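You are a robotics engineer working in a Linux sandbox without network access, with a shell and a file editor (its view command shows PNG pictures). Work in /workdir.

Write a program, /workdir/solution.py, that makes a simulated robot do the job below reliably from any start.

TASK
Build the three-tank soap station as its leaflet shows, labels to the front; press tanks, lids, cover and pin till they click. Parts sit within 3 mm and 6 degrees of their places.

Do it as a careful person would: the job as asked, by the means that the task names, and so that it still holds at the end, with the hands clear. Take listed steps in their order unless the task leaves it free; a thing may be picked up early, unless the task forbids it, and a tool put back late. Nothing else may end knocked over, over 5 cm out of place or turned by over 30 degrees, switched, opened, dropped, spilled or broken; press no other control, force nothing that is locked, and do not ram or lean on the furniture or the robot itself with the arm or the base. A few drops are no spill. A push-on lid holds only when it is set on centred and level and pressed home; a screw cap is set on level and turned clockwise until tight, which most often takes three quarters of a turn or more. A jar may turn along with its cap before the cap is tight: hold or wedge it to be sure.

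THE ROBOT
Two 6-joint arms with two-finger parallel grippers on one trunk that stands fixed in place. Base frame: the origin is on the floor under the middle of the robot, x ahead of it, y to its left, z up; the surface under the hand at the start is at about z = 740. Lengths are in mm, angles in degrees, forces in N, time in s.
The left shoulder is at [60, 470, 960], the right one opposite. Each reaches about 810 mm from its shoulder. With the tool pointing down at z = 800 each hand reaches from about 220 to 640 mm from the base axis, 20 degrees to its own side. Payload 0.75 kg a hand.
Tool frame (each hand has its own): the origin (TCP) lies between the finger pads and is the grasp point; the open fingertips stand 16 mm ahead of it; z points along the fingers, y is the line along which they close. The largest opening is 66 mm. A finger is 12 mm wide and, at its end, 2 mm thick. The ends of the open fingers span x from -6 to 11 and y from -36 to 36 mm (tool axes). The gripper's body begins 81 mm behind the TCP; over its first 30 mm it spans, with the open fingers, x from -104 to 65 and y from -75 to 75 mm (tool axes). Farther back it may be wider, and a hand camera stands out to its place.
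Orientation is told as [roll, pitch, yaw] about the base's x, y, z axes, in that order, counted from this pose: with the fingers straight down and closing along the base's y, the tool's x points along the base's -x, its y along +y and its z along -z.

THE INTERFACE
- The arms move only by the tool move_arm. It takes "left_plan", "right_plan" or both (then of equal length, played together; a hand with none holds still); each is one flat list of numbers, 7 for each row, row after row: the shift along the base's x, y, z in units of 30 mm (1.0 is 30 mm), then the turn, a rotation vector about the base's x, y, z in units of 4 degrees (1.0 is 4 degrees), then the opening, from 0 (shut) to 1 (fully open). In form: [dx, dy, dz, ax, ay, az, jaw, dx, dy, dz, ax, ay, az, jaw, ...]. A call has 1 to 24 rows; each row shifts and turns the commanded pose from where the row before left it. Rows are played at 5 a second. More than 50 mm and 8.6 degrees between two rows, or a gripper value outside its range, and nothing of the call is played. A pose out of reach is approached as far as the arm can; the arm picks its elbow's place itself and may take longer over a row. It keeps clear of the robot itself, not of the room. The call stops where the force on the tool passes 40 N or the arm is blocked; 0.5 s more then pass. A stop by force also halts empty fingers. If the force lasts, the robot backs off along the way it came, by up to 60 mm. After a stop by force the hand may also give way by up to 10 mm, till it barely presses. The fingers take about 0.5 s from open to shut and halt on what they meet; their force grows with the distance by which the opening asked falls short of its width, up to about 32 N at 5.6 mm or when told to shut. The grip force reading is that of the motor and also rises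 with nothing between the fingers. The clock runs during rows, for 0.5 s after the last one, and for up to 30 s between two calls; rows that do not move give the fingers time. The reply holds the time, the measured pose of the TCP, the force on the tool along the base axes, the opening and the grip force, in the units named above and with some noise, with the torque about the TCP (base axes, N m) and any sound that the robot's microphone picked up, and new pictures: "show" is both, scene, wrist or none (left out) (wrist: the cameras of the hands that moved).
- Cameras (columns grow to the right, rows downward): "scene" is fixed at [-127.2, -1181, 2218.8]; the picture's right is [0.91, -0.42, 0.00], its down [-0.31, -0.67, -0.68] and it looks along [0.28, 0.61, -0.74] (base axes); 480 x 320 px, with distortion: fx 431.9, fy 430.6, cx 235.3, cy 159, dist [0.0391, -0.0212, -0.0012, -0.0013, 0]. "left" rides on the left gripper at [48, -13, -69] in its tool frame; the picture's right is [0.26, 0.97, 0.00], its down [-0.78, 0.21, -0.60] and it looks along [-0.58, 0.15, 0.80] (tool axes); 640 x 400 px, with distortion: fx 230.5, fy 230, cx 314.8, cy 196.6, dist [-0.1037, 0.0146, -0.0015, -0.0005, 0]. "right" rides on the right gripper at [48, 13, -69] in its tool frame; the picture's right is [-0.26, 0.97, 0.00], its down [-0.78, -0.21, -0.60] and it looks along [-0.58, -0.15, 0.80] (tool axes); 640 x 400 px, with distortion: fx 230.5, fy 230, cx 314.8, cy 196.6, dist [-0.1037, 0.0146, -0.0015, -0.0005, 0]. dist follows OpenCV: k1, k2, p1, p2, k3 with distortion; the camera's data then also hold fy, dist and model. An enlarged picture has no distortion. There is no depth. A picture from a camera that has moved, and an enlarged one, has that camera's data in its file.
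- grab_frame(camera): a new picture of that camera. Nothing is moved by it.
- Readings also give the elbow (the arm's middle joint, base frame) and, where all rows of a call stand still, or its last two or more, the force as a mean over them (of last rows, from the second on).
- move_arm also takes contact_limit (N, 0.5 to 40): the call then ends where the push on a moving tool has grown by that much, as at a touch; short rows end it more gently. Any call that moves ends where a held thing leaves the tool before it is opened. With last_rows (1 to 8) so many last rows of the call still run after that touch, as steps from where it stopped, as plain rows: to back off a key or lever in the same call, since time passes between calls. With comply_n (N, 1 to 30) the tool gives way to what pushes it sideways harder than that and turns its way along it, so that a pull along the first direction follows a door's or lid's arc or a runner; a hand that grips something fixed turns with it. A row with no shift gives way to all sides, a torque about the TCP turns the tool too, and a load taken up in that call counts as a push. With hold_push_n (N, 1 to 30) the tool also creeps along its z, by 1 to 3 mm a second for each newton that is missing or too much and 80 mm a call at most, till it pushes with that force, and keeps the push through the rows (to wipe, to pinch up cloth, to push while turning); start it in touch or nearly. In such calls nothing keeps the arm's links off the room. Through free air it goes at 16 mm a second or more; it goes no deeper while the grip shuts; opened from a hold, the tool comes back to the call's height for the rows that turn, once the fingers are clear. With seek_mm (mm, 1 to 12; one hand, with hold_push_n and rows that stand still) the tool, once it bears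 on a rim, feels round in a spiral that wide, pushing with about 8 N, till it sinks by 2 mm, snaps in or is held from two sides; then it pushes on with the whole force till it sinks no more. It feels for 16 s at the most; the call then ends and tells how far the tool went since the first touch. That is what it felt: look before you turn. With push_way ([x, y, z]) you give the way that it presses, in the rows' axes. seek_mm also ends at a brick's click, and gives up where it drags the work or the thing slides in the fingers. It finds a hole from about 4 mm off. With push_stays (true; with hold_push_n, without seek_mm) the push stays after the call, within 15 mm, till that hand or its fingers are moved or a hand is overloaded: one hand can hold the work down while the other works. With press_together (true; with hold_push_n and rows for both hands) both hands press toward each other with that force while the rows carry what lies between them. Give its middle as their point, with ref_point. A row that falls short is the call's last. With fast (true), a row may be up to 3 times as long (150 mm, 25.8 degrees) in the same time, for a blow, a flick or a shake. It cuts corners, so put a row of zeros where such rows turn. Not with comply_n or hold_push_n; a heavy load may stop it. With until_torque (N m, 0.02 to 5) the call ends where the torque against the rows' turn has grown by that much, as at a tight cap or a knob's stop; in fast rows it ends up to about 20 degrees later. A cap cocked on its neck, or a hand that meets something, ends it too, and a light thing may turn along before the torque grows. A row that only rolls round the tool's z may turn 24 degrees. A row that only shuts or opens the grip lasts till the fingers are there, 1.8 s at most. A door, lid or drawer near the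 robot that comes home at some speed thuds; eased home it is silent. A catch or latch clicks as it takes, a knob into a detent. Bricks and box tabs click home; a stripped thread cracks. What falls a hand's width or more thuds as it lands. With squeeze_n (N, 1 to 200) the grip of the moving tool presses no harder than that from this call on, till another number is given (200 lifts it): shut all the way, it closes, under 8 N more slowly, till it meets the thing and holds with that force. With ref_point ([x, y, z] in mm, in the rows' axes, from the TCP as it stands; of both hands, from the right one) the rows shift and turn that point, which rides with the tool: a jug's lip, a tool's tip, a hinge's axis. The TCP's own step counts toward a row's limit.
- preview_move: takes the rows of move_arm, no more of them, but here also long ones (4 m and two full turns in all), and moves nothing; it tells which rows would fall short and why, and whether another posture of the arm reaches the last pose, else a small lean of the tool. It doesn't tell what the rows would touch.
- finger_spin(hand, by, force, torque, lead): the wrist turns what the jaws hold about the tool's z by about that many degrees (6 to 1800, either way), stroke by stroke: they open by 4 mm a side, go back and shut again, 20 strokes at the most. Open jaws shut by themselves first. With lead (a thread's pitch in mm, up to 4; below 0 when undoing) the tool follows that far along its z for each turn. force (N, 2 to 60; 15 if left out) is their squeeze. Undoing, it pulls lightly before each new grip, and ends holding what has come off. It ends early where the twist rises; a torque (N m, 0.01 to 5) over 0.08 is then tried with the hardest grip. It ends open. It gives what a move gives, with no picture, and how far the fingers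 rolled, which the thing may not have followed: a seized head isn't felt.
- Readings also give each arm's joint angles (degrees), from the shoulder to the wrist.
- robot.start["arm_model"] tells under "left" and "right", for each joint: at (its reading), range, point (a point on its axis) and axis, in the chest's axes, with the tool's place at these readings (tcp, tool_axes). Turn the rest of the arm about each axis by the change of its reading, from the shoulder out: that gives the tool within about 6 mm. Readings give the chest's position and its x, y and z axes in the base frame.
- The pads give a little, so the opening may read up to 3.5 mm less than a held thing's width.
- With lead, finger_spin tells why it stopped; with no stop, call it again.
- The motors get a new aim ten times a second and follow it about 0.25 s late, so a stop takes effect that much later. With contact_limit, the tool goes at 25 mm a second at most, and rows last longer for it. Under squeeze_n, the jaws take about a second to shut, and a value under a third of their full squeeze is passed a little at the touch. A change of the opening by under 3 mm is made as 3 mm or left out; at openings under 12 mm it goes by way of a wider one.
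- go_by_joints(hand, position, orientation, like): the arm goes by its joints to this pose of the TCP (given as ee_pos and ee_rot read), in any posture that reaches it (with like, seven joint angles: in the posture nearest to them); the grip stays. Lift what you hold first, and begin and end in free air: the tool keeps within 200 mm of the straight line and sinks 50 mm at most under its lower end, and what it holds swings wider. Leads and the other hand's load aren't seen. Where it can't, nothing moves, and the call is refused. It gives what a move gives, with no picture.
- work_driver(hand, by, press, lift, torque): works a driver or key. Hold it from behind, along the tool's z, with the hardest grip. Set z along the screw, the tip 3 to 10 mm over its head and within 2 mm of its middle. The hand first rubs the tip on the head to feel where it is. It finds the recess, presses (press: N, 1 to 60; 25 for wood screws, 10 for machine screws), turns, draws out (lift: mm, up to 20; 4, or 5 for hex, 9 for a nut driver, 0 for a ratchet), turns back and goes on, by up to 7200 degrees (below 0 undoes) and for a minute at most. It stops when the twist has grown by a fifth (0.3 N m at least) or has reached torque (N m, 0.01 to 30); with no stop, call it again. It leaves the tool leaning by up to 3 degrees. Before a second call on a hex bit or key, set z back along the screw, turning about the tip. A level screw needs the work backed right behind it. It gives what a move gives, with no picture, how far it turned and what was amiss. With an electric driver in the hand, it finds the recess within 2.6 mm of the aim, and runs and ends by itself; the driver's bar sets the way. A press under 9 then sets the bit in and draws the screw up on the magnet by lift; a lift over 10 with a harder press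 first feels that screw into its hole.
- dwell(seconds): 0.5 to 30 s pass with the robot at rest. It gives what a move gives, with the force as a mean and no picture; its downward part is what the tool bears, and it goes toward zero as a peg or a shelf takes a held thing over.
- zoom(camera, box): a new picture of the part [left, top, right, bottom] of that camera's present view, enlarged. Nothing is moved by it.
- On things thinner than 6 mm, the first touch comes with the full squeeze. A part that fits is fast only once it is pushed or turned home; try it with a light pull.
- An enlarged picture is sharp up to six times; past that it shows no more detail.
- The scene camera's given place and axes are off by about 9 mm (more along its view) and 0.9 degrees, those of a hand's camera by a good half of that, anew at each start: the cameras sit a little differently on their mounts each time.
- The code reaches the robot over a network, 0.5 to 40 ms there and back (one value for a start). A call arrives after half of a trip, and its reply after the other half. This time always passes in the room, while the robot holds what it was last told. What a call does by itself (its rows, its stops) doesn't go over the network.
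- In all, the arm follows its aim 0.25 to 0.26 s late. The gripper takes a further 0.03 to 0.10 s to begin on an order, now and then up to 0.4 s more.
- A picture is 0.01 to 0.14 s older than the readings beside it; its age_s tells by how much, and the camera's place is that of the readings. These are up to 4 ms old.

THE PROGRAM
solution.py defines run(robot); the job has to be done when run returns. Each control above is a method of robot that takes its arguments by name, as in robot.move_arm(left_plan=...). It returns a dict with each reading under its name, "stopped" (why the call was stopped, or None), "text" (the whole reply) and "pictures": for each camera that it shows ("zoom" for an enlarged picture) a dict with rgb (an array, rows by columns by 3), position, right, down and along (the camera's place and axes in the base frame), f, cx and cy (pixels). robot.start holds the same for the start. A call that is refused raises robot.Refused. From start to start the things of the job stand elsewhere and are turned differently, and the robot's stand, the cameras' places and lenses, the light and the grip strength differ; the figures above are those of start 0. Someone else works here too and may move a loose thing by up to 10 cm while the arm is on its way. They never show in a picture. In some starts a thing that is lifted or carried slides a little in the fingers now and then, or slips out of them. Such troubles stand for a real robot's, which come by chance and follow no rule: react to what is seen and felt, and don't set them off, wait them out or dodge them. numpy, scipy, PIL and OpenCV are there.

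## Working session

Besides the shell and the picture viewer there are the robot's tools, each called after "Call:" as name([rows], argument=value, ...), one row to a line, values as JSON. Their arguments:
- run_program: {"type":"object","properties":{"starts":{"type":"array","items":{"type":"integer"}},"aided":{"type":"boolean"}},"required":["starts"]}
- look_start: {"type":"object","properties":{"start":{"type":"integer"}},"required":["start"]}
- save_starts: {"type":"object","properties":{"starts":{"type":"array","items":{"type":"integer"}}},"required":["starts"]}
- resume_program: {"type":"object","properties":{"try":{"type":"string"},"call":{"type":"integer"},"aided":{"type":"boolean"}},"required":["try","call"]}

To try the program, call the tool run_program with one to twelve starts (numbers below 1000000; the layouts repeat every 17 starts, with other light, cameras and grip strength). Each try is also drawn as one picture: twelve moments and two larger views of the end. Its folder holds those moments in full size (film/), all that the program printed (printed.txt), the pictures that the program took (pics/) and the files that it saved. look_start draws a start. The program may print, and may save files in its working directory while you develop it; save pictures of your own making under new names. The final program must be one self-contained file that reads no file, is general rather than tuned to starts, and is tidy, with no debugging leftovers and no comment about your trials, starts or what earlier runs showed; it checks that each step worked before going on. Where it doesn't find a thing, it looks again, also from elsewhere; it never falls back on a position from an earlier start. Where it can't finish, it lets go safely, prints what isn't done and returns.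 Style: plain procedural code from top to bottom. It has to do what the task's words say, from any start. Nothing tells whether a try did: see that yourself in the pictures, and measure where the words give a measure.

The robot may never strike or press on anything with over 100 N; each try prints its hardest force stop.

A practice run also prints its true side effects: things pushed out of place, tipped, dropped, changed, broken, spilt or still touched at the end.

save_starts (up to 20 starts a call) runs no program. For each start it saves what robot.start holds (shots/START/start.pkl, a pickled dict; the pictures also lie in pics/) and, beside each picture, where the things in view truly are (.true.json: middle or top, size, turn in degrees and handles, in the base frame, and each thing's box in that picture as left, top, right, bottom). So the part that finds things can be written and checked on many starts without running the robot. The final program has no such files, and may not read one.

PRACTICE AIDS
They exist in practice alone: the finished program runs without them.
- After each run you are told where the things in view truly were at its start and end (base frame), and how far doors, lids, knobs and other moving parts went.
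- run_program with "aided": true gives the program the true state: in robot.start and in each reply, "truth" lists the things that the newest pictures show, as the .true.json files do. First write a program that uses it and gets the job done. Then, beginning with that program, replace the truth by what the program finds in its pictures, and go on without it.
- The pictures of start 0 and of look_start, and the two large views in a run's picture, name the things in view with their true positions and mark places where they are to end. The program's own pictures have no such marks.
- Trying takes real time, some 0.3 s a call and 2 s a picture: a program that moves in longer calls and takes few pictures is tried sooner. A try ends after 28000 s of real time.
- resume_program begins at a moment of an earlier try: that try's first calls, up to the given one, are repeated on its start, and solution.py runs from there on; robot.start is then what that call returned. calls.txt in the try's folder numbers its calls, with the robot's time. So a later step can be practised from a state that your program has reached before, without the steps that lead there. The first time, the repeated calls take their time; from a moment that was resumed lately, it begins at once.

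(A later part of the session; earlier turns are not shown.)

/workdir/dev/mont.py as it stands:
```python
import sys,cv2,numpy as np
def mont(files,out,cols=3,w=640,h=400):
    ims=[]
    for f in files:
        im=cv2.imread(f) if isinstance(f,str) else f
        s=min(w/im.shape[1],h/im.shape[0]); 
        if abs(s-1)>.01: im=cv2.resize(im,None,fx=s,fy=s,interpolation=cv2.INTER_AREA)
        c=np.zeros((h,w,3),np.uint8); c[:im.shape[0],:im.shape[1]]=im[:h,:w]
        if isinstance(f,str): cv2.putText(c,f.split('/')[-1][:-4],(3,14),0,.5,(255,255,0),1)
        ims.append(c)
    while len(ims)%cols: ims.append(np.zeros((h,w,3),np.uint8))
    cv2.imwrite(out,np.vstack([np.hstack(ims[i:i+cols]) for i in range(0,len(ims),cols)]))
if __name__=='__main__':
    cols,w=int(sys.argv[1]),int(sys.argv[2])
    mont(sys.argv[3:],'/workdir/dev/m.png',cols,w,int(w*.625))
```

```bash
cd /workdir && cat src/80_work.py src/90_main.py
```

```text
# ----------------------------------------------------------------------------
# Taking, putting down and fitting parts
# ----------------------------------------------------------------------------

def around(part, T, margin):
    return apply(T, part.shape.centre + (part.shape.corners - part.shape.centre) * (1 + margin / part.shape.radius))


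def held_pose(arm):
    return tool_pose(arm) @ arm.in_hand


def still_holds(arm):
    return arm.held is not None and arm.width > max(arm.grip_width - 6, 0.4)


def sight_load(cell, arm, views):
    """Measures how the part sits in the hand. Tells whether it was seen there."""
    part, tool = arm.held, tool_pose(arm, views[0].joints)
    if not still_holds(arm):
        raise Trouble(f"the {part.name} has slipped out of the fingers")
    T, others = tool @ arm.in_hand, things_in_sight(cell)
    spread = np.kron(np.eye(2), tool[:3, :3])
    spread[:3, 3:] = np.cross(tool[:3, :3].T, T[:3, 3] - apply(tool, PAD)).T * DEG
    refresh(views)
    fits = []
    for doubt in ((1.5, 0.6, 1.5, 1.5, 3, 1.5), (6, 1.5, 6, 4, 15, 4)):
        fits.append(locate(part.shape, T, spread @ covariance(*doubt) @ spread.T, views, part.colour, others, 3))
        note("load", part.name, round(fits[-1].score, 2), fits[-1].count, step_between(arm.in_hand, inv(tool) @ fits[-1].T))
        if fits[0].worth > 0.2 * fits[0].count:
            break
    fit = fits[-1] if fits[-1].worth > fits[0].worth + 0.04 * fits[0].count else fits[0]
    if fit.worth > 0.06 * fit.count > 2:
        arm.in_hand = inv(tool) @ fit.T
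    return fit.worth > 0.06 * fit.count > 2


def take(cell, part, move):
    """Comes up to a part, looks at it once more, grips it and lifts it."""
    arm, known = move.arm, [other for other in cell.parts if other.T is not None]
    part.T = part.T @ move.twist
    _, opening = crowding(cell, arm, part, part.T @ move.grip, move.width, way_from(cell, part))
    travel(cell, arm, joints_for(arm, part.T @ move.grip @ BACK_OFF), opening)
    wide = photograph(cell, arm)
    sight_marks(cell, arm, [wide])
    drop_the_vanished(cell, wide)
    if any(other.T is None for other in known):
        raise Trouble("something has been moved")
    fit = locate(part.shape, part.T, about_middle(part.kind, part.T, 2.5, 2.5, 2, 1.5, 1.5, 2.5),
                 close_up(cell, arm, around(part, part.T, 12)) or [wide], part.colour, things_in_sight(cell, part), 3)
    note("take", part.name, round(fit.score, 2), fit.count, step_between(part.T, fit.T))
    part.sure = False
    if fit.worth < 0.05 * fit.count + 1:
        raise Trouble(f"the {part.name} does not lie as it did")
    part.T, tool, way = fit.T, fit.T @ move.grip, way_from(cell, part)
    arm.way_back = [tool @ BACK_OFF]
    move_tool(cell, arm, tool @ pose((0, 0, -16)))
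    settle(cell, arm, tool @ pose((0, 0, -16)), 1.5)
    move_tool(cell, arm, tool, 5.0)
    settle(cell, arm, tool, 1.0, 3)
    note("at grip", step_between(tool, tool_pose(arm)))
    set_jaw(cell, arm, 0.0)
    note("width", arm.width, move.width)
    if not max(move.width - 4.5, 0.4) < arm.width < move.width + 2:
        raise Trouble(f"the fingers missed the {part.name}")
    slip = step_between(inv(move.grip), inv(tool_pose(arm)) @ part.T)
    arm.held, arm.in_hand, arm.grip_width = part, stepped(inv(move.grip), slip * [1, 0, 1, 0, 0, 0]), move.width
    arm.way_back = [shifted(tool, shift) for shift in way[-2::-1]]
    move_tool(cell, arm, shifted(tool_pose(arm), 6 * unit(way[-2])), 3.0)
    draw_back(cell, arm)
    if not sight_load(cell, arm, close_up(cell, arm, around(part, held_pose(arm), 10))):
        raise Trouble(f"the {part.name} is not seen in the hand")


def draw_back(cell, arm):
    """Takes the hand out to free air by the way that was noted as it went in."""
    while arm.way_back:
        move_tool(cell, arm, arm.way_back[0], 6.0)
        del arm.way_back[0]


def release(cell, arm):
    """Opens the fingers a little and draws the hand back."""
    arm.held.T, arm.held = held_pose(arm), None
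    arm.way_back = [tool_pose(arm) @ pose((0, 0, -10)), tool_pose(arm) @ BACK_OFF]
    set_jaw(cell, arm, jaw_for(arm.grip_width - 3))
    draw_back(cell, arm)


def put_down(cell, arm, T):
    part, above = arm.held, shifted(T, way_to_rest(arm.held.kind)[0])
    travel(cell, arm, joints_for(arm, above @ inv(arm.in_hand)))
    views = [photograph(cell, arm)]
    sight_marks(cell, arm, views)
    seen = sight_load(cell, arm, views)
    tool, arm.way_back = T @ inv(arm.in_hand), [above @ inv(arm.in_hand)]
    move_tool(cell, arm, shifted(tool, 6 * EZ))
    settle(cell, arm, shifted(tool, 6 * EZ), 1.5)
    push(cell, arm, shifted(tool, -1.5 * EZ), -EZ, 0.0)
    note("put", step_between(T, held_pose(arm)))
    drive(cell, arm, [arm.joints], np.zeros(6))
    release(cell, arm)
    part.T, part.sure, part.shunned = T, seen, [entry for entry in part.shunned if entry[2] == 1]


def set_aside(cell, arm):
    """Puts the held part on a free spot that the present grip allows, or else back where it was."""
    part, way = arm.held, way_to_rest(arm.held.kind)
    spots = (relay_poses(cell, part, 3)[:, None] @ part.kind.turns).reshape(-1, 4, 4)
    tools = spots @ inv(arm.in_hand)
    costs = posture_cost(arm, tools, way) + 60 * (1 + tools[:, 2, 2])
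    free = (spots[i] for i in np.argsort(costs)[:100]
            if costs[i] < np.inf and crowding(cell, arm, part, tools[i], arm.grip_width, way)[0] < 30)
    put_down(cell, arm, next(free, part.T))
    part.sure = False


def outline_station(cell):
    """Adds the parts that are firmly in place to the edges by which the stand is sighted."""
    firm = [moved_parts(part.kind.solids, part.seat[:3, 3]) for part in cell.parts
            if part.done and part.kind not in (PAN, PLATE)]
    cell.marks["stand"].outline = make_shape(sum(firm, stand_parts()), 3)


def sight_stand(cell, arm, views):
    return sight_mark(cell, "stand", views, blockers_for(cell, arm, cell.marks["stand"]), 0.3)


def aim_at_seat(cell, arm, seat, must_see):
    """The tool's pose that seats the held part, from pictures that show both it and the stand."""
    part, wide = arm.held, photograph(cell, arm)
    near = np.vstack([around(part, held_pose(arm), 15), around(part, cell.marks["stand"].T @ seat, 15)])
    views = [wide] + close_up(cell, arm, near)
    stand = sight_stand(cell, arm, views)
    if not sight_load(cell, arm, views) and must_see:
        raise Trouble(f"the {part.name} is not seen in the hand")
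    if stand is None and must_see:
        raise Trouble("the stand is not seen where it was")
    return (cell.marks["stand"].T if stand is None else stand) @ seat @ inv(arm.in_hand)


def push(cell, arm, tool, way, force):
    """Drives the tool toward a pose with that much force on top. Gives how far it stays short."""
    path = line_path(arm, tool, 4.0)
    drive(cell, arm, np.vstack([path, path[-1:]]), torque_for(arm, way * force))
    miss = step_between(tool_pose(arm), tool)
    note("push", force, miss, cell.reply[arm.hand + "_contact_force"], arm.width)
    return miss[:3] @ way


def feel_in(cell, arm, tool, depth):
    """Lowers the part till it has entered its hole, trying round the aim where it sits on the rim."""
    back, across = cell.marks["stand"].T[:3, :2].T
    for x, y in ((0, 0), (0, 0), (0.9, 0), (-0.9, 0), (0, 1.2), (0, -1.2), (1.8, 0.6), (-1.8, -0.6)):
        aim = shifted(tool, x * back + y * across)
        above = shifted(aim, (depth + 3) * EZ)
        move_tool(cell, arm, above, 4.0)
        settle(cell, arm, above, 0.8, 3)
        note("above", step_between(above, tool_pose(arm)))
        entered = shifted(aim, max(depth - 8, 0) * EZ)
        if any(push(cell, arm, entered, -EZ, force) < 3 + (depth > 8) for force in (1.5, 4.0)):
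            return aim
    raise Trouble(f"the {arm.held.name} does not find its hole")


def press_home(cell, arm, tool, full):
    """Presses down harder and harder: in full, or till a snap is heard. Tells whether one was."""
    cell.heard = ""
    try:
        for force in (5, 10, 15, 20, 24, 27, 30):
            push(cell, arm, shifted(tool, EZ * max(tool_pose(arm)[2, 3] - tool[2, 3] - 2, 0)), -EZ, force)
            if force_on(cell, arm) > 32 or (not full and force > 12 and "snap" in cell.heard):
                break
    except Trouble as trouble:
        print(trouble)
    drive(cell, arm, [arm.joints], torque_for(arm, -3 * EZ))
    return "snap" in cell.heard


def insert(cell, arm, seat):
    """Carries the held part to the stand and works it into its seat (a pose in the stand's frame)."""
    part, kind = arm.held, arm.held.kind
    way = [pose(shift) @ seat for shift in way_to_seat(kind)]
    travel(cell, arm, joints_for(arm, cell.marks["stand"].T @ way[0] @ inv(arm.in_hand)))
    over = aim_at_seat(cell, arm, way[1], True)
    arm.way_back = [over, tool_pose(arm)]
    move_tool(cell, arm, over)
    tool = aim_at_seat(cell, arm, seat, False)
    if kind is PAN:
        back = cell.marks["stand"].T[:3, 0]
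        for shift in (-28 * back + 3 * EZ, -12 * back + 1.5 * EZ):
            move_tool(cell, arm, shifted(tool, shift), 5.0)
            settle(cell, arm, shifted(tool, shift), 0.8)
        push(cell, arm, shifted(tool, -0.3 * EZ), back, 0.0)
    else:
        tool = feel_in(cell, arm, tool, kind.depth)
        push(cell, arm, tool, -EZ, 2.0)
    if kind.press is None:
        drive(cell, arm, [arm.joints], np.zeros(6))
    else:
        part.clicked = any(press_home(cell, arm, tool, False) for _ in range(2))
    part.fitted = True
    doubt_mark(cell, "stand", 1.0, 0.4)
    release(cell, arm)


def bring_fingertips(cell, arm, tool, height):
    """Takes the shut fingers to that height over a tool pose, and learns there how the arm errs."""
    travel(cell, arm, joints_for(arm, shifted(tool, height * EZ)), jaw_for(20))
    sight_marks(cell, arm, [photograph(cell, arm)])
    set_jaw(cell, arm, 0.0)


def press_on(cell, part, point):
    """Presses a point of a fitted part home with the tips of the shut fingers."""
    choice = best_hand(cell, None, fingertip_poses(apply(part.T, point) + 7 * EZ), np.array([23 * EZ, 0 * EZ]))
    if choice is None:
        raise Trouble(f"no hand can press on the {part.name}")
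    arm, on_part = choice[0], inv(part.T) @ choice[1]
    bring_fingertips(cell, arm, choice[1], 21)
    above = part.T @ on_part
    arm.way_back = [shifted(above, 5 * EZ), shifted(above, 23 * EZ)]
    move_tool(cell, arm, above)
    settle(cell, arm, above, 1.2)
    push(cell, arm, shifted(above, -7 * EZ), -EZ, 1.0)
    part.clicked |= press_home(cell, arm, shifted(above, -11 * EZ), part.kind is not PIN)
    doubt_mark(cell, "stand", 0.7, 0.3)
    draw_back(cell, arm)


def nudge(cell, part, arm, tool, stroke):
    """Pushes a loose part along with the shut fingers. It has to be looked for afterwards."""
    on_part = inv(part.T) @ tool
    bring_fingertips(cell, arm, tool, 40)
    tool = part.T @ on_part
    arm.way_back = [shifted(tool, 40 * EZ)]
    move_tool(cell, arm, shifted(tool, 12 * EZ))
    settle(cell, arm, shifted(tool, 12 * EZ), 1.5)
    move_tool(cell, arm, tool, 5.0)
    settle(cell, arm, tool, 1.5, 2)
    part.T = shifted(part.T, stroke)
    lose(part)
    arm.way_back = [shifted(tool, stroke - 6 * unit(stroke) + rise * EZ) for rise in (2, 45)]
    move_tool(cell, arm, shifted(tool, stroke), 3.0)
    note("nudged", step_between(shifted(tool, stroke), tool_pose(arm)), cell.reply[arm.hand + "_contact_force"])
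    draw_back(cell, arm)


def make_room(cell, part):
    """Helps where no grip will do: puts aside what is in the way, or pushes the part to where it can be taken."""
    part.sure = False
    if clearing := plan_clearing(cell, part):
        other, move = clearing
        note("clear", other.name, other.sure, move.end[:3, 3])
        if other.sure:
            take(cell, other, move)
            put_down(cell, move.arm, move.end)
        else:
            inspect(cell, other)
            make_room(cell, part)
    elif nudging := plan_nudge(cell, part):
        note("nudge", part.name, nudging[0].hand, nudging[2], 180 - tilt_of(nudging[1]))
        nudge(cell, part, *nudging)
    else:
        raise Trouble(f"no grip takes the {part.name} to its seat")


def seen_in_stand(cell, part, toward):
    """The pose of a fitted part in the stand's frame, seen from one side; none where it is not seen."""
    stand, target = cell.marks["stand"], apply(seat_of(cell, part), part.shape.centre)
    for arm in sorted(cell.arms, key=lambda arm: -np.abs(arm.joints - arm.parked).max()):
        side = stand.T[:3, :3] @ np.multiply(toward, (1, arm.side, 1))
        if look_from(cell, arm, target, side, 170 + 0.5 * part.shape.radius, [stand, *cell.parts]):
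            break
    else:
        return None
    views = [photograph(cell, arm)] + close_up(cell, arm, around(part, part.T, 35))
    seen = sight_stand(cell, arm, views)
    if seen is None:
        find_stand(cell)
        return None
    T = seen @ inv(stand.T) @ part.T
    fit = locate(part.shape, T, about_middle(part.kind, T, 1.5, 1.5, 2.5, 2, 2, 2), views, part.colour,
                 things_in_sight(cell, part), 3)
    middle = apply(fit.T, part.shape.centre)
    sight, blur = unit(middle - views[0].T[:3, 3]), 70 / part.shape.radius
    T = shifted(fit.T, sight * np.clip(sight @ (apply(seen @ part.seat, part.shape.centre) - middle), -blur, blur))
    note("seat", part.name, round(fit.score, 2), fit.count, round(fit.worth), step_between(nearest_seat(part, inv(seen) @ fit.T), inv(seen) @ fit.T), step_between(fit.T, T)[:3])
    return inv(seen) @ T if fit.worth > 0.06 * fit.count + 2 else None


def nearest_seat(part, T):
    seats = part.seat @ part.kind.turns
    return seats[gap(seats, T)[1].argmin()]


def seat_miss(cell, part):
    """How far the part's middle is from its place (in the stand's axes) and how far it is turned."""
    miss = np.full(3, np.inf), np.inf
    for toward in ((-1, 0.3, 0.75), (-1, -0.2, 0.45), (-0.7, 0.6, 0.9)):
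        if (T := seen_in_stand(cell, part, toward)) is not None:
            seat, part.T = nearest_seat(part, T), cell.marks["stand"].T @ T
            miss = apply(T, part.shape.centre) - apply(seat, part.shape.centre), gap(seat, T)[1]
            if sits_home(*miss):
                part.T = cell.marks["stand"].T @ seat
                break
    return miss


def sits_home(shift, angle):
    return np.linalg.norm(shift) < 2.2 and angle < 4.5


def secure(cell, part):
    """Checks a part in its seat, presses it again if need be, and gives it up for taking anew if that fails."""
    kind = part.kind
    if part.clicked and kind in (LID, COVER):
        press_on(cell, part, kind.press[0])
    for again in range(4):
        shift, angle = seat_miss(cell, part)
        if sits_home(shift, angle) and (part.clicked or not kind.press):
            break
        entered = np.linalg.norm(shift[:2]) < 4 and shift[2] < kind.depth - 1 and angle < 8
        if again == 3 or not kind.press or not entered:
            break
        press_on(cell, part, kind.press[(again + 1) % len(kind.press)])
    if not sits_home(shift, angle) and not (part.clicked and shift[2] < 3):
        part.fitted = part.sure = part.clicked = part.done = False
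        raise Trouble(f"the {part.name} does not sit in its place")
    part.done = True
    outline_station(cell)


def fit_part(cell, part):
    """Takes a part from where it lies to its seat."""
    while not part.fitted:
        if not part.sure:
            inspect(cell, part)
        moves = plan_moves(cell, part)
        if moves is None:
            part.failures += 1
            if part.failures < 2 and sum(other.kind is part.kind and not other.done for other in cell.parts) > 1:
                return
            make_room(cell, part)
            return
        move = moves[0]
        note("plan", part.name, [(m.arm.hand, m.width, round(tilt_of(m.end @ m.grip)), round(tilt_of(m.end))) for m in moves])
        hand, seat = int(move.arm is cell.arms[1]), inv(cell.marks["stand"].T) @ move.end
        part.shunned.append((hand, move.grip, 0, 25))
        take(cell, part, move)
        if not move.final:
            put_down(cell, move.arm, move.end)
            continue
        part.shunned = [entry for entry in part.shunned if entry[2] == 1] + [(hand, move.grip, 1, 25)]
        try:
            insert(cell, move.arm, seat)
        except Trouble as trouble:
            if not still_holds(move.arm):
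                raise
            print(trouble)
            draw_back(cell, move.arm)
            find_stand(cell)
            insert(cell, move.arm, seat)
    secure(cell, part)


def recover(cell):
    """Brings the hands out to free air, empty."""
    for arm in cell.arms:
        if arm.held is not None and not still_holds(arm):
            arm.held.T = held_pose(arm)
            lose(arm.held)
            arm.held = None
        if arm.held is None and arm.way_back and arm.opening == 0 and arm.width > 1:
            set_jaw(cell, arm, jaw_for(arm.width))
        draw_back(cell, arm)
        if arm.held is not None:
            set_aside(cell, arm)


def do_step(cell, parts):
    """Fits the parts of one step of the leaflet, in whatever order works."""
    troubled = False
    while todo := [part for part in parts if not part.done]:
        part = min(todo, key=lambda part: (part.failures, part.T is None))
        if part.failures > 11:
            raise Trouble(f"the {part.name} could not be fitted")
        try:
            if troubled:
                recover(cell)
            troubled = False
            checkpoint(cell, part.name)
            if part.T is None or any(other.T is None and other.last is not None for other in cell.parts):
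                find_missing(cell)
            if part.T is None:
                raise Trouble(f"the {part.name} is not found")
            fit_part(cell, part)
        except (Trouble, cell.robot.Refused) as trouble:
            print(trouble)
            note("TROUBLE", trouble)
            part.failures, troubled = part.failures + 1, True


def check_loose_fits(cell):
    """Looks once more at the parts that only lie or hang in the stand, and fits again what has shifted."""
    for part in cell.parts:
        if part.kind in (PAN, PLATE):
            part.done = False
            do_step(cell, [part])


def leave(cell):
    """Puts down whatever is held and parks both arms."""
    for _ in range(4):
        try:
            recover(cell)
            for arm in cell.arms:
                travel(cell, arm, arm.parked, FULL_WIDTH)
            return
        except (Trouble, cell.robot.Refused) as trouble:
            print(trouble)


def run(robot):
    cell = wake(robot)
    try:
        find_kit(cell)
        find_missing(cell)
        for kind in (PAN, PUMP, PLATE, TANK, LID, COVER, PIN):
            do_step(cell, [part for part in cell.parts if part.kind is kind])
        check_loose_fits(cell)
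    except (Trouble, robot.Refused) as trouble:
        print(trouble)
    leave(cell)
    left_over = [part.name for part in cell.parts if not part.done]
    print("Not fitted: " + ", ".join(left_over) if left_over else "The soap station is built.")
```

```bash
cd /workdir && cat dev/build.py dev/dbg.py dev/t_work.py dev/ed.py dev/lib.py; ls runs | tail -30; df -h /workdir | tail -1
```

```text
import glob,sys
src=''.join(open(f).read() for f in sorted(glob.glob('/workdir/src/*.py')))
if len(sys.argv)>1: src+='\n\nimport pickle\nRESUME=None;LAST=99\nnp.set_printoptions(precision=1,suppress=True,linewidth=170)\n'+'\n'.join(f if '=' in f else open(f).read() for f in sys.argv[1:])
open('/workdir/solution.py','w').write(src); compile(src,'s','exec'); print(len(src.splitlines()),'lines')
LOG=open('log.txt','w'); CALLS=[0]
def note(*a): print(CALLS[0],*[np.round(x,2) if isinstance(x,(float,list)) and not (isinstance(x,list) and (not x or isinstance(x[0],(str,tuple)))) else x for x in a],file=LOG,flush=True)
def pack(views): return [Record(jpg=cv2.imencode('.png',v.rgb)[1],K=v.K,hand=v.arm.hand,joints=v.joints,size=v.size,width=v.arm.width) for v in views]
class Counted:
    def __init__(s,r): s.r=r; s.start=r.start; s.Refused=r.Refused
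    def __getattr__(s,n):
        def f(**k):
            CALLS[0]+=1; return getattr(s.r,n)(**k)
        return f
def checkpoint(cell,tag):
    st=dict(calls=CALLS[0],arms=[{k:v for k,v in vars(a).items() if k!='held'} for a in cell.arms],marks={k:m.T for k,m in cell.marks.items()},cov=cell.cov,parts=[{k:v for k,v in vars(p).items() if k not in('kind','shape')} for p in cell.parts])
    pickle.dump(st,open('ck_%04d.pkl'%CALLS[0],'wb')); note('CHECKPOINT',tag)
def restore(robot,path):
    st=pickle.load(open(path,'rb')); CALLS[0]=st['calls']
    cell=Record(robot=robot,arms=[Record(**{'held':None,'way_back':[],**a}) for a in st['arms']],marks={k:Record(shape=STAND if k=='stand' else BOARD,outline=STAND if k=='stand' else BOARD,T=T) for k,T in st['marks'].items()},cov=st['cov'],parts=make_parts(),heard='')
    for p,d in zip(cell.parts,st['parts']): vars(p).update(d)
    for p in cell.parts:
        if p.fitted and 'done' not in st['parts'][0]: p.done=True; p.T=cell.marks['stand'].T@nearest_seat(p,inv(cell.marks['stand'].T)@p.T)
    for p,q in zip(cell.parts,make_parts()): p.seat=q.seat
    outline_station(cell)
    return cell
import traceback,time
_run,_wake=run,wake
def run(robot):
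    global wake,find_kit
    robot=Counted(robot); box=[]
    if RESUME:
        wake=lambda r:box.append(restore(r,RESUME)) or box[0]; find_kit=lambda cell:None
    else: wake=lambda r:box.append(_wake(r)) or box[0]
    try: _run(robot)
    except Exception as e:
        print('END',e); note(traceback.format_exc())
    checkpoint(box[0],'end'); print('calls',CALLS[0],'cpu',round(time.process_time()),'t',box[0].reply['time_s'])
def sub(f,a,b):
    f='/workdir/src/'+f; s=open(f).read(); assert a in s,(f,a); open(f,'w').write(s.replace(a,b))
def func(f,name,text):
    import re
    f='/workdir/src/'+f; s=open(f).read(); a=s.index('def '+name+'('); m=re.search(r'\n\n\n',s[a:]); b=a+m.start() if m else len(s.rstrip('\n'))
    open(f,'w').write(s[:a]+text.strip('\n')+s[b:] if text else s[:a-3]+s[b:])
import glob,pickle,sys,os,json,time
for _f in sorted(glob.glob('/workdir/src/*.py')): exec(compile(open(_f).read(),_f,'exec'),globals())
sys.path.insert(0,'/workdir/dev')
from mont import mont
np.set_printoptions(precision=2,suppress=True,linewidth=170)
def load(f): return pickle.load(open(f,'rb'))
def draw(view,items,scale=1,others=(),gamma=1):
    im=cv2.resize(view.rgb[:,:,::-1],None,fx=scale,fy=scale,interpolation=cv2.INTER_CUBIC).copy()
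    if gamma!=1: im=(255*(im/255.)**gamma).astype(np.uint8)
    for shape,T in items:
        e=visible_edges(shape,T,view,others)
        for p,o in zip(e.pixels,e.outer):
            cv2.circle(im,tuple(np.round(((p+.5)*scale-.5)*16).astype(int)),16,(255,0,255) if o else (255,255,0),-1,cv2.LINE_AA,4)
    return im
def fit_model(fn,P,free,obs,spacing=2,reaches=(12,8,5,4,3),colour=None,prior=None,verbose=True):
    """obs: list of dict(T=pose, views=[...], others=[], prior=6x6, colour); refines P[free] and the poses."""
    P=dict(P); P0=dict(P)
    for o in obs: o.setdefault('T0',o['T'])
    for reach in reaches:
        shape=make_shape(fn(Record(**P)),spacing)
        D=[]
        for k in free:
            Q=dict(P); Q[k]+=.01
            c=(np.vstack([p.points for p in fn(Record(**Q))])-shape.corners)/.01
            s=shape.source; D.append(c[s[:,0].astype(int)]*(1-s[:,2:])+c[s[:,1].astype(int)]*s[:,2:])
        D=np.array(D).reshape(len(free),len(shape.points),3); dp=np.zeros(len(free)); n=len(free)
        sets=[]
        for i,o in enumerate(obs):
            for v in o['views']:
                off=getattr(v,'off',np.eye(4))
                e=visible_edges(shape,o['T']@off,v,o.get('others',()))
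                if len(e.index)>3:
                    e.offsets,e.merits=edge_candidates(e,reach+1,o.get('colour',colour)); sets.append((i,e,off))
        for sigma in np.array([.6,.45,.3,.25,.25])*reach:
            N=n+6*len(obs); H=np.zeros((N,N)); g=np.zeros(N); tot=np.zeros((len(obs),2))
            for i,e,off in sets:
                T=obs[i]['T']; w=apply(T@off,e.points+np.einsum('k,kni->ni',dp,D[:,e.index]))
                miss,wt=match_edges(e,w,sigma); Jp=pixel_slopes(e,w,T[:3,3])
                J=np.c_[np.einsum('kni,ni->nk',D[:,e.index],Jp[:,:3]@(T@off)[:3,:3]),Jp]; ix=np.r_[np.arange(n),n+6*i+np.arange(6)]
                H[np.ix_(ix,ix)]+=J.T@(J*wt[:,None]); g[ix]+=J.T@(wt*miss); tot[i]+=wt.sum(),len(wt)
            for i,o in enumerate(obs):
                pr=o.get('prior',information(10,10,10,5,5,5)); ix=n+6*i+np.arange(6)
                H[np.ix_(ix,ix)]+=pr; g[ix]+=pr@step_between(o['T'],o['T0'])
            H[np.arange(n),np.arange(n)]+=.5; g[:n]+=.5*(np.array([P0[k]-P[k] for k in free])-dp)
            x=np.linalg.solve(H,g); dp+=x[:n]
            for i,o in enumerate(obs): o['T']=stepped(o['T'],x[n+6*i:][:6])
        for k,d in zip(free,dp): P[k]+=d
    sd=np.sqrt(np.diag(np.linalg.inv(H)))
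    if verbose: print(', '.join('%s=%.2f%s'%(k,P[k],'?' if s>.3 else '') for k,s in zip(free,sd))); print('scores',tot[:,0]/np.maximum(tot[:,1],1))
    return P,make_shape(fn(Record(**P)),spacing)
def note(*a): print(*a)
def unpack(run):
    arms,marks,S,truths,data=load(run+'/data.pkl'); A={a.hand:a for a in arms}; out=[]
    for name,t,vs in data:
        out.append((name,t,[Record(rgb=cv2.imdecode(v.jpg,1),K=v.K,size=v.size,arm=A[v.hand],joints=v.joints,cast=getattr(A[v.hand],'cast',{'left':(.05,-.1),'right':(.01,-.13)}[v.hand]),T=camera_pose(A[v.hand],v.joints),cache={}) for v in vs]))
    return marks,S,truths,out
def truths_of(s):
    th={}
    for c in ['scene','left','right']:
        for t in json.load(open(f'/workdir/shots/{s}/pics/000_{c}.true.json'))['things']: th[(t['name'],tuple(t['centre']))]=t
    return list(th.values())
def truth_pose(kind,t):
    r=min(kind.rests,key=lambda r:abs(tilt_of(r)-t['tilt'])) if t['tilt']>45 else np.eye(4)
    R=turn(EZ,t['yaw']+90)@r[:3,:3]
    T=pose(np.array(t['centre'])-R@kind.shape.centre,R); low=apply(T,kind.shape.corners)[:,2].min()
    return shifted(T,[0,0,(t['foot_top_z'][0] if t['tilt']<45 or kind is PLATE else 750 if t['centre'][2]>752 else 740)-low])
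def fake_cell(s):
    st=load(f'/workdir/shots/{s}/start.pkl'); th=truths_of(s); S=pose(np.array([t for t in th if t['name']=='tank stand'][0]['centre'])-[0,0,100])
    cell=Record(arms=[make_arm(st,h) for h in('left','right')],marks=dict(stand=Record(shape=STAND,T=S),board=Record(shape=BOARD,T=S)),parts=make_parts())
    for a in cell.arms: a.joints=a.parked
    for p in cell.parts:
        c=[t for t in th if t['name']==('pump unit' if p.kind is PUMP else p.name)]
        if c: th.remove(c[0]); p.T=truth_pose(p.kind,c[0])
    return cell
def unpack_views(A,vs):
    return [Record(rgb=cv2.imdecode(v.jpg,1),K=v.K,size=v.size,arm=A[v.hand],joints=v.joints,cast=A[v.hand].cast,fingers=finger_blockers(inv(stepped(A[v.hand].camera,A[v.hand].error[12:])),v.width),T=camera_pose(A[v.hand],v.joints),cache={}) for v in vs]
def survey_cell(run):
    arms,marks,cov,vs=load(run+'/data.pkl')
    cell=Record(arms=arms,marks={k:Record(shape=STAND if k=='stand' else BOARD,outline=STAND if k=='stand' else BOARD,T=T) for k,T in marks.items()},cov=cov,parts=make_parts())
    return cell,unpack_views({a.hand:a for a in arms},vs)
def ck_cell(path):
    st=load(path)
    cell=Record(arms=[Record(**{'held':None,**a}) for a in st['arms']],marks={k:Record(shape=STAND if k=='stand' else BOARD,outline=STAND if k=='stand' else BOARD,T=T) for k,T in st['marks'].items()},cov=st['cov'],parts=make_parts(),heard='')
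    for p,d in zip(cell.parts,st['parts']): vars(p).update(d)
    return cell
def pic_view(cell,f,hand=None,width=None):
    j=json.load(open(f[:-4]+'.json')); j['rgb']=cv2.imread(f)[:,:,::-1].copy()
    best=None
    for a in cell.arms:
        if hand and a.hand!=hand: continue
        T=shifted(camera_of(j)@inv(a.camera),-a.shoulder); a.joints=backward(T)
        if width is not None: a.width=width
        return arm_view(a,j)
def ck_views(ck):
    """the pictures taken from the posture in which a checkpoint was made"""
    cell=ck_cell(ck); out=[]
    for a in cell.arms:
        q=a.joints.copy(); C=pose(a.shoulder)@forward(q)[0]@a.camera
        for f in sorted(glob.glob(os.path.dirname(ck)+'/pics/*.json')):
            j=json.load(open(f))
            if 'position' in j and np.linalg.norm(np.array(j['position'])-C[:3,3])<1.0 and np.abs(a.joints-a.parked).max()>10: out.append(pic_view(cell,f[:-5]+'.png',a.hand))
    return cell,out
def pic_of(run,call):
    fs=[f for f in sorted(glob.glob(run+'/pics/*.png'),key=lambda f:int(os.path.basename(f).split('_')[0])) if not os.path.basename(f).startswith('000')]
    pc=[int(l.split()[0]) for l in open(run+'/calls.txt') if l.split()[-1] in('zoom','grab_frame')]
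    return dict(zip(pc[-len(fs):],fs))[call]
def show(run,calls,cols=3,w=640,h=400,gamma=.7):
    ims=[]
    for c in calls:
        im=(255*(cv2.imread(pic_of(run,c))/255.)**gamma).astype(np.uint8); cv2.putText(im,str(c),(5,25),0,.8,(0,0,255),2); ims.append(im)
    mont(ims,'/workdir/dev/m.png',cols,w,h)
005_start1
006_start2
007_start11
008_start7
009_start1
009_start11
009_start8
010_start1
011_start1
012_start11
012_start3
013_start3
014_start1
014_start3
014_start4
014_start9
015_start0
015_start8
016_start0
017_start0
018_start0
019_start0
020_start1
020_start16
020_start3
020_start4
021_start1
021_start16
021_start3
021_start4
/dev/vda        252G  2.7G   79G   4% /
```

```bash
cd /workdir && cat runs/021_start4/log.txt | grep -v "   drive\| board \| stand " | awk '$1>39' | cut -c1-220 | head -150
```

```text
45 inspect drip pan 2 0.46 181 50 0
45 plan drip pan [('left', np.float64(29.0), 150, 0), ('right', np.float64(29.0), 160, 0)]
49 vanished orange push plate
49 TROUBLE something has been moved
49 CHECKPOINT drip pan
56 orange push plate [506.6 232.4 756. ] 2528 0.54 71 214 95
56 orange push plate [692.7 159.7 756. ] 608 0.12 -19 257 15
56 plan drip pan [('left', np.float64(29.0), 150, 0), ('right', np.float64(29.0), 160, 0)]
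60 take drip pan 0.5 669 [ 2.5  2.5 -1.7  0.2 -0.6  0.4]
64 at grip [-0.  -0.4  0.7  0.3  0.1 -0.1]
65 width 29.1 29.0
68 load drip pan 0.45 536 [-0.5  0.  -0.5  0.7 -0.2 -0.2]
71 load drip pan 0.41 522 [-0.2  0.3  0.1 -0.5 -2.2  0.1]
71 load drip pan 0.42 534 [ 2.4  0.1  3.1 -0.4  3.8  0.1]
73 push 0.0 [-0.8  2.  -4.1  0.3  0.7  0. ] [-1.4  2.7  3. ] 29.1
73 put [ 1.1 -2.1  3.3 -0.3 -0.7 -0. ]
77 plan drip pan [('right', np.float64(29.0), 170, 0)]
83 take drip pan 0.55 596 [ 0.7 -1.9 -1.7  0.2 -0.5  0.5]
88 at grip [-0.  -0.5 -0.6 -0.3 -0.1 -0.1]
89 width 29.1 29.0
92 load drip pan 0.52 481 [-0.4 -0.3 -0.3 -0.3  0.4 -0.5]
95 load drip pan 0.55 960 [-0.1  0.   0.1  0.  -0.1  0. ]
98 load drip pan 0.51 961 [ 0.   0.  -0.  -0.   0.1 -0. ]
105 push 0.0 [ 1.   0.6 -0.9  0.1 -0.2 -0.3] [-0.1 -0.2 -1.2] 29.1
113 seat drip pan 0.53 2232 650 [-2.3 -1.2 -0.5 -0.5  0.1 -0.4] [ 0.5  0.1 -0.4]
113 CHECKPOINT lotion pump
121 inspect lotion pump 2 0.64 145 -13 0
121 plan lotion pump [('right', np.float64(16.0), 150, 0)]
127 take lotion pump 0.55 180 [-1.1 -0.4  2.6  0.1  0.   1.7]
130 at grip [ 0.2  0.5 -0.2 -0.3 -0.   0. ]
131 width 14.3 16.0
134 load lotion pump 0.51 141 [ 4.9  0.1  2.  -0.1  5.4  0. ]
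137 load lotion pump 0.52 272 [ 0.1 -0.4 -0.3  0.7 -0.3 -0.3]
140 load lotion pump 0.44 282 [-0.1  0.3  0.3 -0.5  0.2 -0.1]
141 above [-0.7  0.   0.3 -0.5 -0.1 -0.3]
142 push 1.5 [-0.3 -0.8  0.5  0.  -0.2 -0.2] [-0.1  0.7 -0.8] 14.6
143 push 2.0 [-1.4 -0.2 -1.2 -0.2  0.1 -0.2] [2.7 2.3 1.1] 14.6
151 seat lotion pump 0.57 330 109 [-0.2 -0.5  0.4  0.1  0.1  0.1] [ 0.4  0.1 -0.3]
151 CHECKPOINT soap pump
158 inspect soap pump 2 0.65 143 -6 0
158 plan soap pump [('right', np.float64(16.0), 130, 0)]
164 take soap pump 0.69 166 [-0.5  0.4  2.7  0.  -0.2  0.1]
171 at grip [-0.6 -0.8 -2.2 -0.1  0.1  0.2]
172 width 14.6 16.0
174 TROUBLE the right hand has met something
176 HEARD ['stops so far: 1, the hardest at 40 N', 'stopped in row 3 (right hand): the force on the tool passed its limit at 40 N (the readings are from after the stop); the commanded pose is now the measured one'] stopp
176 TROUBLE the right arm stopped: stopped in row 3 (right hand): the force on the tool passed its limit at 40 N (the readings are from after the stop); the commanded pose is now the measured one
179 load soap pump 0.55 213 [-2.3 -0.2  4.2 -0.  -3.9 -0.1]
185 push 0.0 [-0.1  0.2 -2.1  0.4 -0.2  0.8] [-1.   0.   0.4] 14.6
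185 put [ 0.7  0.   0.4 -0.4  0.2 -0.8]
189 CHECKPOINT soap pump
195 inspect soap pump 2 0.65 177 -53 77
195 plan soap pump [('right', np.float64(16.0), 100, 0)]
199 take soap pump 0.74 198 [ 0.9  0.3  0.5  0.2 -0.4  0. ]
207 at grip [-0.4  0.3  0.3  0.  -0.   0.4]
208 width 14.6 16.0
211 load soap pump 0.68 207 [ 2.1 -1.7 -0.4  0.3 -1.1 -2. ]
214 load soap pump 0.56 414 [ 0.   0.   0.3 -0.9  0.  -0.1]
217 load soap pump 0.28 344 [  1.2  -0.6 -15.9   0.3  16.8  -1.3]
217 load soap pump 0.53 424 [ -0.8   1.4 -21.8   0.9  26.4   1.6]
222 above [ 4.  -1.8 -3.7 -0.4  0.9 -0.2]
223 push 1.5 [-2.5  1.8  0.7  0.3 -0.7  0.2] [-3.7 -2.   2. ] 14.6
224 push 2.0 [-1.7  1.9 -0.4  0.3 -0.7  0.2] [-8.2 -3.9  3.3] 14.6
243 seat soap pump 0.13 338 -36 [ 1.  -3.7  1.5 -3.2  1.8  0.1] [-0.8  0.2  0.4]
247 seat soap pump 0.15 142 -12 [-0.3  1.4 -7.6  0.3  4.9 -0.1] [-0.8  1.3  1.4]
247 TROUBLE the soap pump does not sit in its place
247 CHECKPOINT gel pump
252 inspect gel pump 2 0.61 162 -49 0
252 plan gel pump [('right', np.float64(16.0), 150, 0)]
258 take gel pump 0.65 183 [ 1.3  1.8  0.9  0.8 -0.1 -1.4]
267 at grip [ 2.  -1.7 -1.5 -0.3 -0.  -0.1]
268 width 14.6 16.0
271 load gel pump 0.64 194 [ 1.   1.3 -0.  -1.6 -0.   0.6]
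275 load gel pump 0.45 388 [-0.1 -0.2 -0.   0.1 -0.  -0.1]
278 load gel pump 0.5 391 [ 0.2 -0.3  0.2 -0.1  0.2 -0.9]
282 above [ 0.1 -0.7  0.3 -0.   0.2  0. ]
283 push 1.5 [ 0.9  0.1  0.3 -0.1 -0.4  0.3] [1.7 1.2 0.3] 14.6
284 push 2.0 [ 1.  -0.5 -0.8 -0.4  0.1  0.3] [4.9 5.1 0. ] 14.6
293 seat gel pump 0.57 314 104 [-1.4 -0.8  0.3 -0.1  0.1 -0.4] [ 1.3  0.1 -0.7]
293 CHECKPOINT soap pump
293 TROUBLE the soap pump is not where it seemed to be
293 CHECKPOINT soap pump
300 soap pump [451.1  -4.8 756. ] 992 0.34 37 380 77
300 soap pump [701.6 -44.4 756. ] 784 0.21 -5 185 64
300 soap pump [705.4 -88.  756. ] 304 0.21 -6 191 27
300 soap pump [683.9 153.7 756. ] 1552 0.28 5 107 13
300 soap pump [ 683.8 -103.9  756. ] 576 0.16 -16 201 11
300 soap pump [663.8 113.1 756. ] 432 0.29 1 17 77
304 inspect soap pump 2 0.65 208 -49 77
304 plan soap pump [('right', np.float64(16.0), 167, 77), ('right', np.float64(16.0), 110, 0)]
309 take soap pump 0.54 265 [ 0.5  0.9  0.2 -0.  -0.1  0.1]
318 at grip [ 2.   1.5  1.6  0.3 -0.6 -0.2]
319 width 14.8 16.0
322 load soap pump 0.63 246 [ 3.9  3.5 -0.1  0.  -0.7  4.3]
326 load soap pump 0.62 234 [ 0.7 -2.7 -0.  -0.1  0.1 -3.1]
330 push 0.0 [ 1.5  0.8 -2.1 -0.1 -0.2 -0.6] [ 1.1  0.1 -1. ] 14.6
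330 put [-1.4 -0.2  0.3  0.1  0.2  0.6]
334 plan soap pump [('right', np.float64(16.0), 110, 0)]
339 take soap pump 0.67 214 [-3.8 -2.6  0.4  0.5 -0.3  3.9]
346 at grip [ 0.4 -1.  -0.3 -0.3 -0.2  0. ]
347 width 14.6 16.0
350 load soap pump 0.62 128 [ 0.4 -0.1 -0.5 -0.2 -0.3  0.1]
354 load soap pump 0.53 254 [ 0.1 -0.2  0.1  0.   0.1  0.3]
357 load soap pump 0.24 241 [-0.  -0.2 -1.4  0.2  0.   0.8]
357 load soap pump 0.55 242 [ -2.9   0.7 -12.4   2.  -15.6  -1.1]
361 above [ 3.1 -3.5 -4.3 -0.6  0.5  0.4]
362 push 1.5 [-2.3  5.3 -1.4  0.1 -1.   0.8] [-7.9 -4.4  2.4] 14.6
363 push 2.0 [ -4.2   1.  -23.9   0.4   1.7   0.3] [-8.8 -0.6 16.5] 14.6
381 seat soap pump 0.1 454 -65 [ 5.3  2.5 27.9 -1.2 -2.6 -0.4] [ 1.8 -0.8 -0.5]
385 seat soap pump 0.15 180 -17 [11.5  3.2 25.2  0.7 -3.3 -1.2] [ 0.4 -1.6 -1.3]
385 TROUBLE the soap pump does not sit in its place
385 CHECKPOINT soap pump
391 inspect soap pump 2 0.0 0 0 0
394 inspect soap pump 3 0.26 2 0 99
396 inspect soap pump 4 0.0 0 0 0
398 inspect soap pump 5 0.24 0 0 80
398 TROUBLE the soap pump is not where it seemed to be
398 CHECKPOINT soap pump
409 soap pump [283.2 -34.9 756. ] 1216 0.19 -11 238 88
409 soap pump [281.7 -77.5 756. ] 464 0.1 -28 199 62
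409 soap pump [580.9   6.7 756. ] 1088 0.33 13 139 81
409 soap pump [672.7 134.1 756. ] 1408 0.22 -2 103 16
409 soap pump [680.8 178.5 756. ] 528 0.19 -6 141 71
409 soap pump [279.4   8.7 756. ] 528 0.13 -27 246 67
418 inspect soap pump 2 0.58 152 -60 77
418 plan soap pump [('left', np.float64(16.0), 143, 77), ('right', np.float64(16.0), 150, 0)]
424 take soap pump 0.59 192 [-0.1 -0.2  0.3 -0.2  0.  -0.2]
433 at grip [-0.9  2.  -5.5  0.3  0.1  0.1]
434 width 14.6 16.0
437 load soap pump 0.54 94 [ 1.1  3.5  0.4 -3.7  1.  -2.4]
441 load soap pump 0.46 97 [-0.6 -0.6  0.5  0.4 -0.5  0.5]
447 push 0.0 [ 0.9  1.7 -3.   0.3 -0.2  0.3] [ 0.5 -2.   0.4] 14.6
447 put [-1.1 -2.   1.5 -0.3  0.2 -0.3]
451 plan soap pump [('right', np.float64(16.0), 150, 0)]
457 take soap pump 0.0 0 [0. 0. 0. 0. 0. 0.]
457 TROUBLE the soap pump does not lie as it did
457 CHECKPOINT soap pump
464 TROUBLE the soap pump is not where it seemed to be
464 CHECKPOINT soap pump
473 soap pump [445.1 -50.8 756. ] 1152 0.31 6 84 72
473 soap pump [705.  379.7 756. ] 768 0.09 -17 117 81
473 soap pump [411.1 -84.9 756. ] 464 0.21 -1 55 21
473 soap pump [435.5 275.  756. ] 784 0.38 7 48 82
473 soap pump [270.   28.7 756. ] 448 0.11 -41 313 71
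473 soap pump [272.5 241.1 756. ] 528 0.15 -12 137 77
482 inspect soap pump 2 0.11 -25 -67 72
488 inspect soap pump 3 0.06 -59 -83 103
488 TROUBLE the soap pump is not where it seemed to be
488 CHECKPOINT soap pump
500 soap pump [683.7 150.4 756. ] 1504 0.18 -15 236 73
```

```bash
cd /workdir && cat runs/021_start4/log.txt | awk '$1>=158 && $1<=226' | cut -c1-260; sed -n 170,182p runs/021_start4/calls.txt | cut -c1-250
```

```text
158 inspect soap pump 2 0.65 143 -6 0
158 plan soap pump [('right', np.float64(16.0), 130, 0)]
159    drive 16 [-2.9 -1.3 -0.4] [ 0.5 -0.7 -3.7] [ 126 -592  -62  614   69  179] [-26 -38  31  16  38 -54] [26 85 34 26 30 19]
162    drive 38 [ -4.9  -1.8 -16.3] [-4.2 -7.2  2.1] [ 769  811 -429  338 -686 -429] [ 31 133 -10 -78  26  76] [ 18 116  61   9  27   9]
163 stand right 0.0 0 [0. 0. 0. 0. 0. 0.] [0.6 0.6 0.6 0.1 0.1 0.2]
163 board right 0.46 247 [-0.4  0.5  1.   0.   0.1  0.1] [0.6 0.6 0.6 0.1 0.1 0.1]
164 take soap pump 0.69 166 [-0.5  0.4  2.7  0.  -0.2  0.1]
165    drive 3 [-3.7 -0.5 -3.1] [-4.8 -9.2  1.7] [  1  38 -79 -44  20  47] [  24   14  -17 -127   89  118] [ 18 102  61   9  27   9]
166    drive 2 [-2.5 -0.2 -3.5] [ 4.5  7.8 -2.5] [ -2  -1   2  13  -9 -12] [ 21  15  28  -5 -23  -2] [ 18 101  60   9  25   9]
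167    drive 2 [0.4 0.6 0.3] [ 0.1 -0.9 -1.7] [-2 -1 -3  0  2  0] [ -6  11 -18  64  -1 -57] [ 19 107  50  11  16   9]
168    drive 4 [-0.1  1.1 -1.1] [-5.3 -8.2  2.2] [  3  42 -66 -42  20  45] [  2  38 -48  26   2 -41] [ 19 108  46   9  17   9]
169    drive 1 [ 0.1  0.5 -2. ] [ 1.8  3.9 -0.6] [ 0 -4  5 -3  0  4] [  5  37 -41 -49   4  72] [ 18 103  42  14  16  15]
170    drive 1 [ 0.1 -0.1 -2. ] [ 5.2 10.3 -2.8] [ 0 -4  4  5  0 -7] [  4  24 -18 -55  -1  45] [ 18 109  51  10  16  10]
171    drive 1 [-0.5 -0.9 -2.3] [ 5.2 10.2 -2.5] [ 0 -2  2  5  0 -5] [ -4   3  34  68 -14 -78] [ 19 111  52  21  16  21]
171 at grip [-0.6 -0.8 -2.2 -0.1  0.1  0.2]
172 width 14.6 16.0
173    drive 3 [-0.9 -1.  -5.5] [ 8.9 17.8 -3.2] [ 0 -7  1 -6  5  7] [  8  22  66  61 -86 -60] [ 19 111  51  14  16  12]
174 TROUBLE the right hand has met something
175    drive 7 [ -4.9  -6.1 -38. ] [ 3.9  7.3 -7.5] [ -1 -35   2  -4   3  10] [  9 305 -36 -22  88 -24] [ 19 112  48  23  20  21]
176 HEARD ['stops so far: 1, the hardest at 40 N', 'stopped in row 3 (right hand): the force on the tool passed its limit at 40 N (the readings are from after the stop); the commanded pose is now the measured one'] stopped in row 3 (right hand): the force on t
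176 TROUBLE the right arm stopped: stopped in row 3 (right hand): the force on the tool passed its limit at 40 N (the readings are from after the stop); the commanded pose is now the measured one
178    drive 36 [ 3.   6.2 31.6] [-4.6 -4.8  1. ] [-201 -267  424  110  263 1146] [  95 -295 -222 -386  280  462] [ 19 116  42  22  18  23]
179 stand right 0.58 326 [-1.5 -3.9 -0.3 -0.1 -0.1  0.1] [0.6 0.7 0.5 0.1 0.1 0.2]
179 board right 0.56 104 [-1.5 -1.2 -0.  -0.   0.1  0.3] [0.6 0.5 0.5 0.1 0.1 0.1]
179 load soap pump 0.55 213 [-2.3 -0.2  4.2 -0.  -3.9 -0.1]
180    drive 9 [-5.2 -2.8 14.1] [1.2 1.2 1.9] [ -25   73   39  116  -58 -137] [  88 -223    3 -424  200  522] [ 19 119  40  22  18  23]
181    drive 4 [ 2.8 -4.2  6.1] [-1.7 -0.2  1.6] [ -9  22   0  42 -20 -52] [  14 -120    4 -324   22  441] [ 20 121  39  24  21  25]
182    drive 3 [ 2.  -4.3  0.9] [-1.3 -1.2  1.8] [ -1  12   0  32  -2 -44] [  -6  -44    8 -206    7  315] [ 20 123  39  26  22  27]
183    drive 3 [ 0.9 -2.3  1. ] [0.1 0.3 1.3] [  1   4  -1  21  -1 -32] [   2  -34    6 -130    6  267] [ 20 124  39  28  22  29]
184    drive 2 [ 0.8 -1.6  0.7] [-1.4 -1.5  2.6] [  0   3  -1  13  -1 -27] [  3 -25   4 -99  -2 236] [ 20 124  39  30  22  32]
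185 push 0.0 [-0.1  0.2 -2.1  0.4 -0.2  0.8] [-1.   0.   0.4] 14.6
185 put [ 0.7  0.   0.4 -0.4  0.2 -0.8]
188    drive 2 [-0.6 -0.7 -0.8] [ 4.1  4.2 -2.9] [ -7 -12   3  -5  10  -1] [  4  18 -29 -61  49 109] [ 20 125  40  31  22  34]
189    drive 5 [ 0.5  0.5 -1. ] [ 3.   4.5 -3.1] [-18 -36  10 -11  24  -1] [ -8  39 -48   3  43  38] [ 20 130  46  12   9  35]
189 CHECKPOINT soap pump
190    drive 19 [ 3.5 -7.9  3.6] [ 5.   3.2 -2.8] [  12 -163  260  288 -217  843] [-119  -81  -15 -372  132  369] [ 20 136  50  12   9  35]
194    drive 32 [-12.4  -7.6 -15.4] [-1.6 -4.6  1.4] [  291    15   -79 -1075    15  -518] [   0   86   44  694   37 -745] [ 20 133  50  19  16  21]
195 inspect soap pump 2 0.65 177 -53 77
195 plan soap pump [('right', np.float64(16.0), 100, 0)]
197    drive 15 [-10.3   5.6  -5.5] [-3.5 -5.5  1.1] [-129  167 -301  320  267  136] [ -21  114 -109  452  118 -508] [ 20 126  54  19  16  21]
198 stand right 0.45 299 [-0.5 -0.5 -0.3  0.1 -0.   0.1] [0.5 0.5 0.5 0.1 0.1 0.1]
198 board right 0.54 88 [-0.3  0.1 -1.2  0.2  0.   0. ] [0.5 0.5 0.5 0.1 0.1 0.1]
199 take soap pump 0.74 198 [ 0.9  0.3  0.5  0.2 -0.4  0. ]
200    drive 3 [-13.    3.4   0.8] [1.6 2.3 6.2] [  2   8  22 -48 -48  54] [ -10  -25   14  475  104 -546] [ 20 123  51  19  16  21]
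201    drive 5 [-6.9  4.6  0.7] [-1.8 -4.3  2.8] [  1   3  -1 -48 -10  55] [   0   -9   -9  288   13 -343] [ 21 124  46  29  18  25]
202    drive 4 [-5.7  3.   1.3] [-2.  -4.2  0.4] [  0   1   1 -29  -1  34] [   1  -10  -21  225   54 -271] [ 21 124  44  33  18  28]
203    drive 3 [-4.2  1.4 -0.4] [ 2.3  3.3 -0.1] [  0   1   2 -22  -5  27] [   0   -4    8  153   15 -212] [ 21 124  44  36  18  30]
204    drive 2 [-0.2  3.1  2.8] [-3.2 -4.2 -0.3] [  0   0  -1 -15  -1  21] [   1   -4  -59   66   35 -119] [ 21 124  43  39  19  32]
205    drive 4 [-0.7 -0.3 -1.3] [0.9 1.6 1.9] [ -1  18   8  -7 -23  13] [ -16   20  -13   66   21 -109] [ 21 124  33  40  19  34]
206    drive 1 [-1.2  0.3 -0.5] [ 3.7  4.1 -2.2] [ 2 -2  1 -7 -2 11] [  5   7  -4  28  12 -27] [ 15 124  35  41  19  35]
207    drive 1 [-0.4  0.3  0.3] [ 4.3  6.7 -2.9] [ 0 -1  0 -3 -1  3] [  6  -7   7  -1  -7 -29] [ 14 126  35  42  20  36]
207 at grip [-0.4  0.3  0.3  0.  -0.   0.4]
208 width 14.6 16.0
209    drive 3 [-2.  -1.9 -3.2] [ 0.2  0.1 -3.2] [ 0 -7 -1  0  7 -1] [  0  34   4  26  37 -37] [ 15 125  35  42  20  36]
210    drive 7 [ 0.4  2.1 -2.5] [-0.6  1.  -3.7] [  0 -39 -11   3  43  -2] [ -8  54 -49  49 -12 -69] [ 15 128  35  42   9  36]
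211 load soap pump 0.68 207 [ 2.1 -1.7 -0.4  0.3 -1.1 -2. ]
212    drive 20 [ -6.3 -12.7 -21.3] [-1.4 -4.8  1.5] [  94  -11  229 -989   56  238] [ -50 -108  293  279 -436 -398] [ 15 130  29  42  11  36]
214 stand right 0.48 1489 [-0.3  0.6  0.5  0.1  0.   0.1] [0.5 0.6 0.5 0.1 0.1 0.1]
214 load soap pump 0.56 414 [ 0.   0.   0.3 -0.9  0.  -0.1]
215    drive 9 [-12.1   1.6 -22.6] [-13.4  -6.7   6. ] [ -61   57 -109  -61   -3   14] [  53  -39  172  277 -470 -369] [ 15 136  33  42  11  36]
217 stand right 0.19 1105 [ 0.1  0.6  1.   0.1 -0.  -0. ] [0.4 0.4 0.5 0.1 0.1 0.1]
217 load soap pump 0.28 344 [  1.2  -0.6 -15.9   0.3  16.8  -1.3]
217 load soap pump 0.53 424 [ -0.8   1.4 -21.8   0.9  26.4   1.6]
219    drive 33 [ -1.6   7.5 -17.4] [-11.4  -1.3   4.6] [  -9  156  -69 -215  306  161] [  32   22   73  -44 -409 -127] [ 17 137  36  45   9  40]
220    drive 6 [ 3.9  1.2 -9.8] [-6.7  2.6 -3.7] [-3 -2 -7  4 41 13] [ -26    4   -1   48 -288  -17] [ 18 136  38  44  34  42]
221    drive 3 [ 8.7 -4.6 -5. ] [-0.2  0.3 -3. ] [ 3  0  0 -5 29  2] [-104  -14   -4   16 -207  -57] [ 17 138  38  25  45  43]
222    drive 3 [ 4.  -1.8 -3.7] [-0.7 -1.5  2.2] [10  1  0 -2 21  6] [ -45   11  -13   10 -101  -36] [ 52 136  38  29  51  44]
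222 above [ 4.  -1.8 -3.7 -0.4  0.9 -0.2]
223 push 1.5 [-2.5  1.8  0.7  0.3 -0.7  0.2] [-3.7 -2.   2. ] 14.6
224 push 2.0 [-1.7  1.9 -0.4  0.3 -0.7  0.2] [-8.2 -3.9  3.3] 14.6
170 338.4 s move_arm
171 339.1 s move_arm
172 340.3 s move_arm
173 341.4 s move_arm
174 343.5 s move_arm
175 345.5 s move_arm
176 346.7 s move_arm
177 352.3 s move_arm
178 355.6 s move_arm
179 355.6 s grab_frame
180 358.2 s move_arm
181 359.6 s move_arm
182 360.7 s move_arm
```

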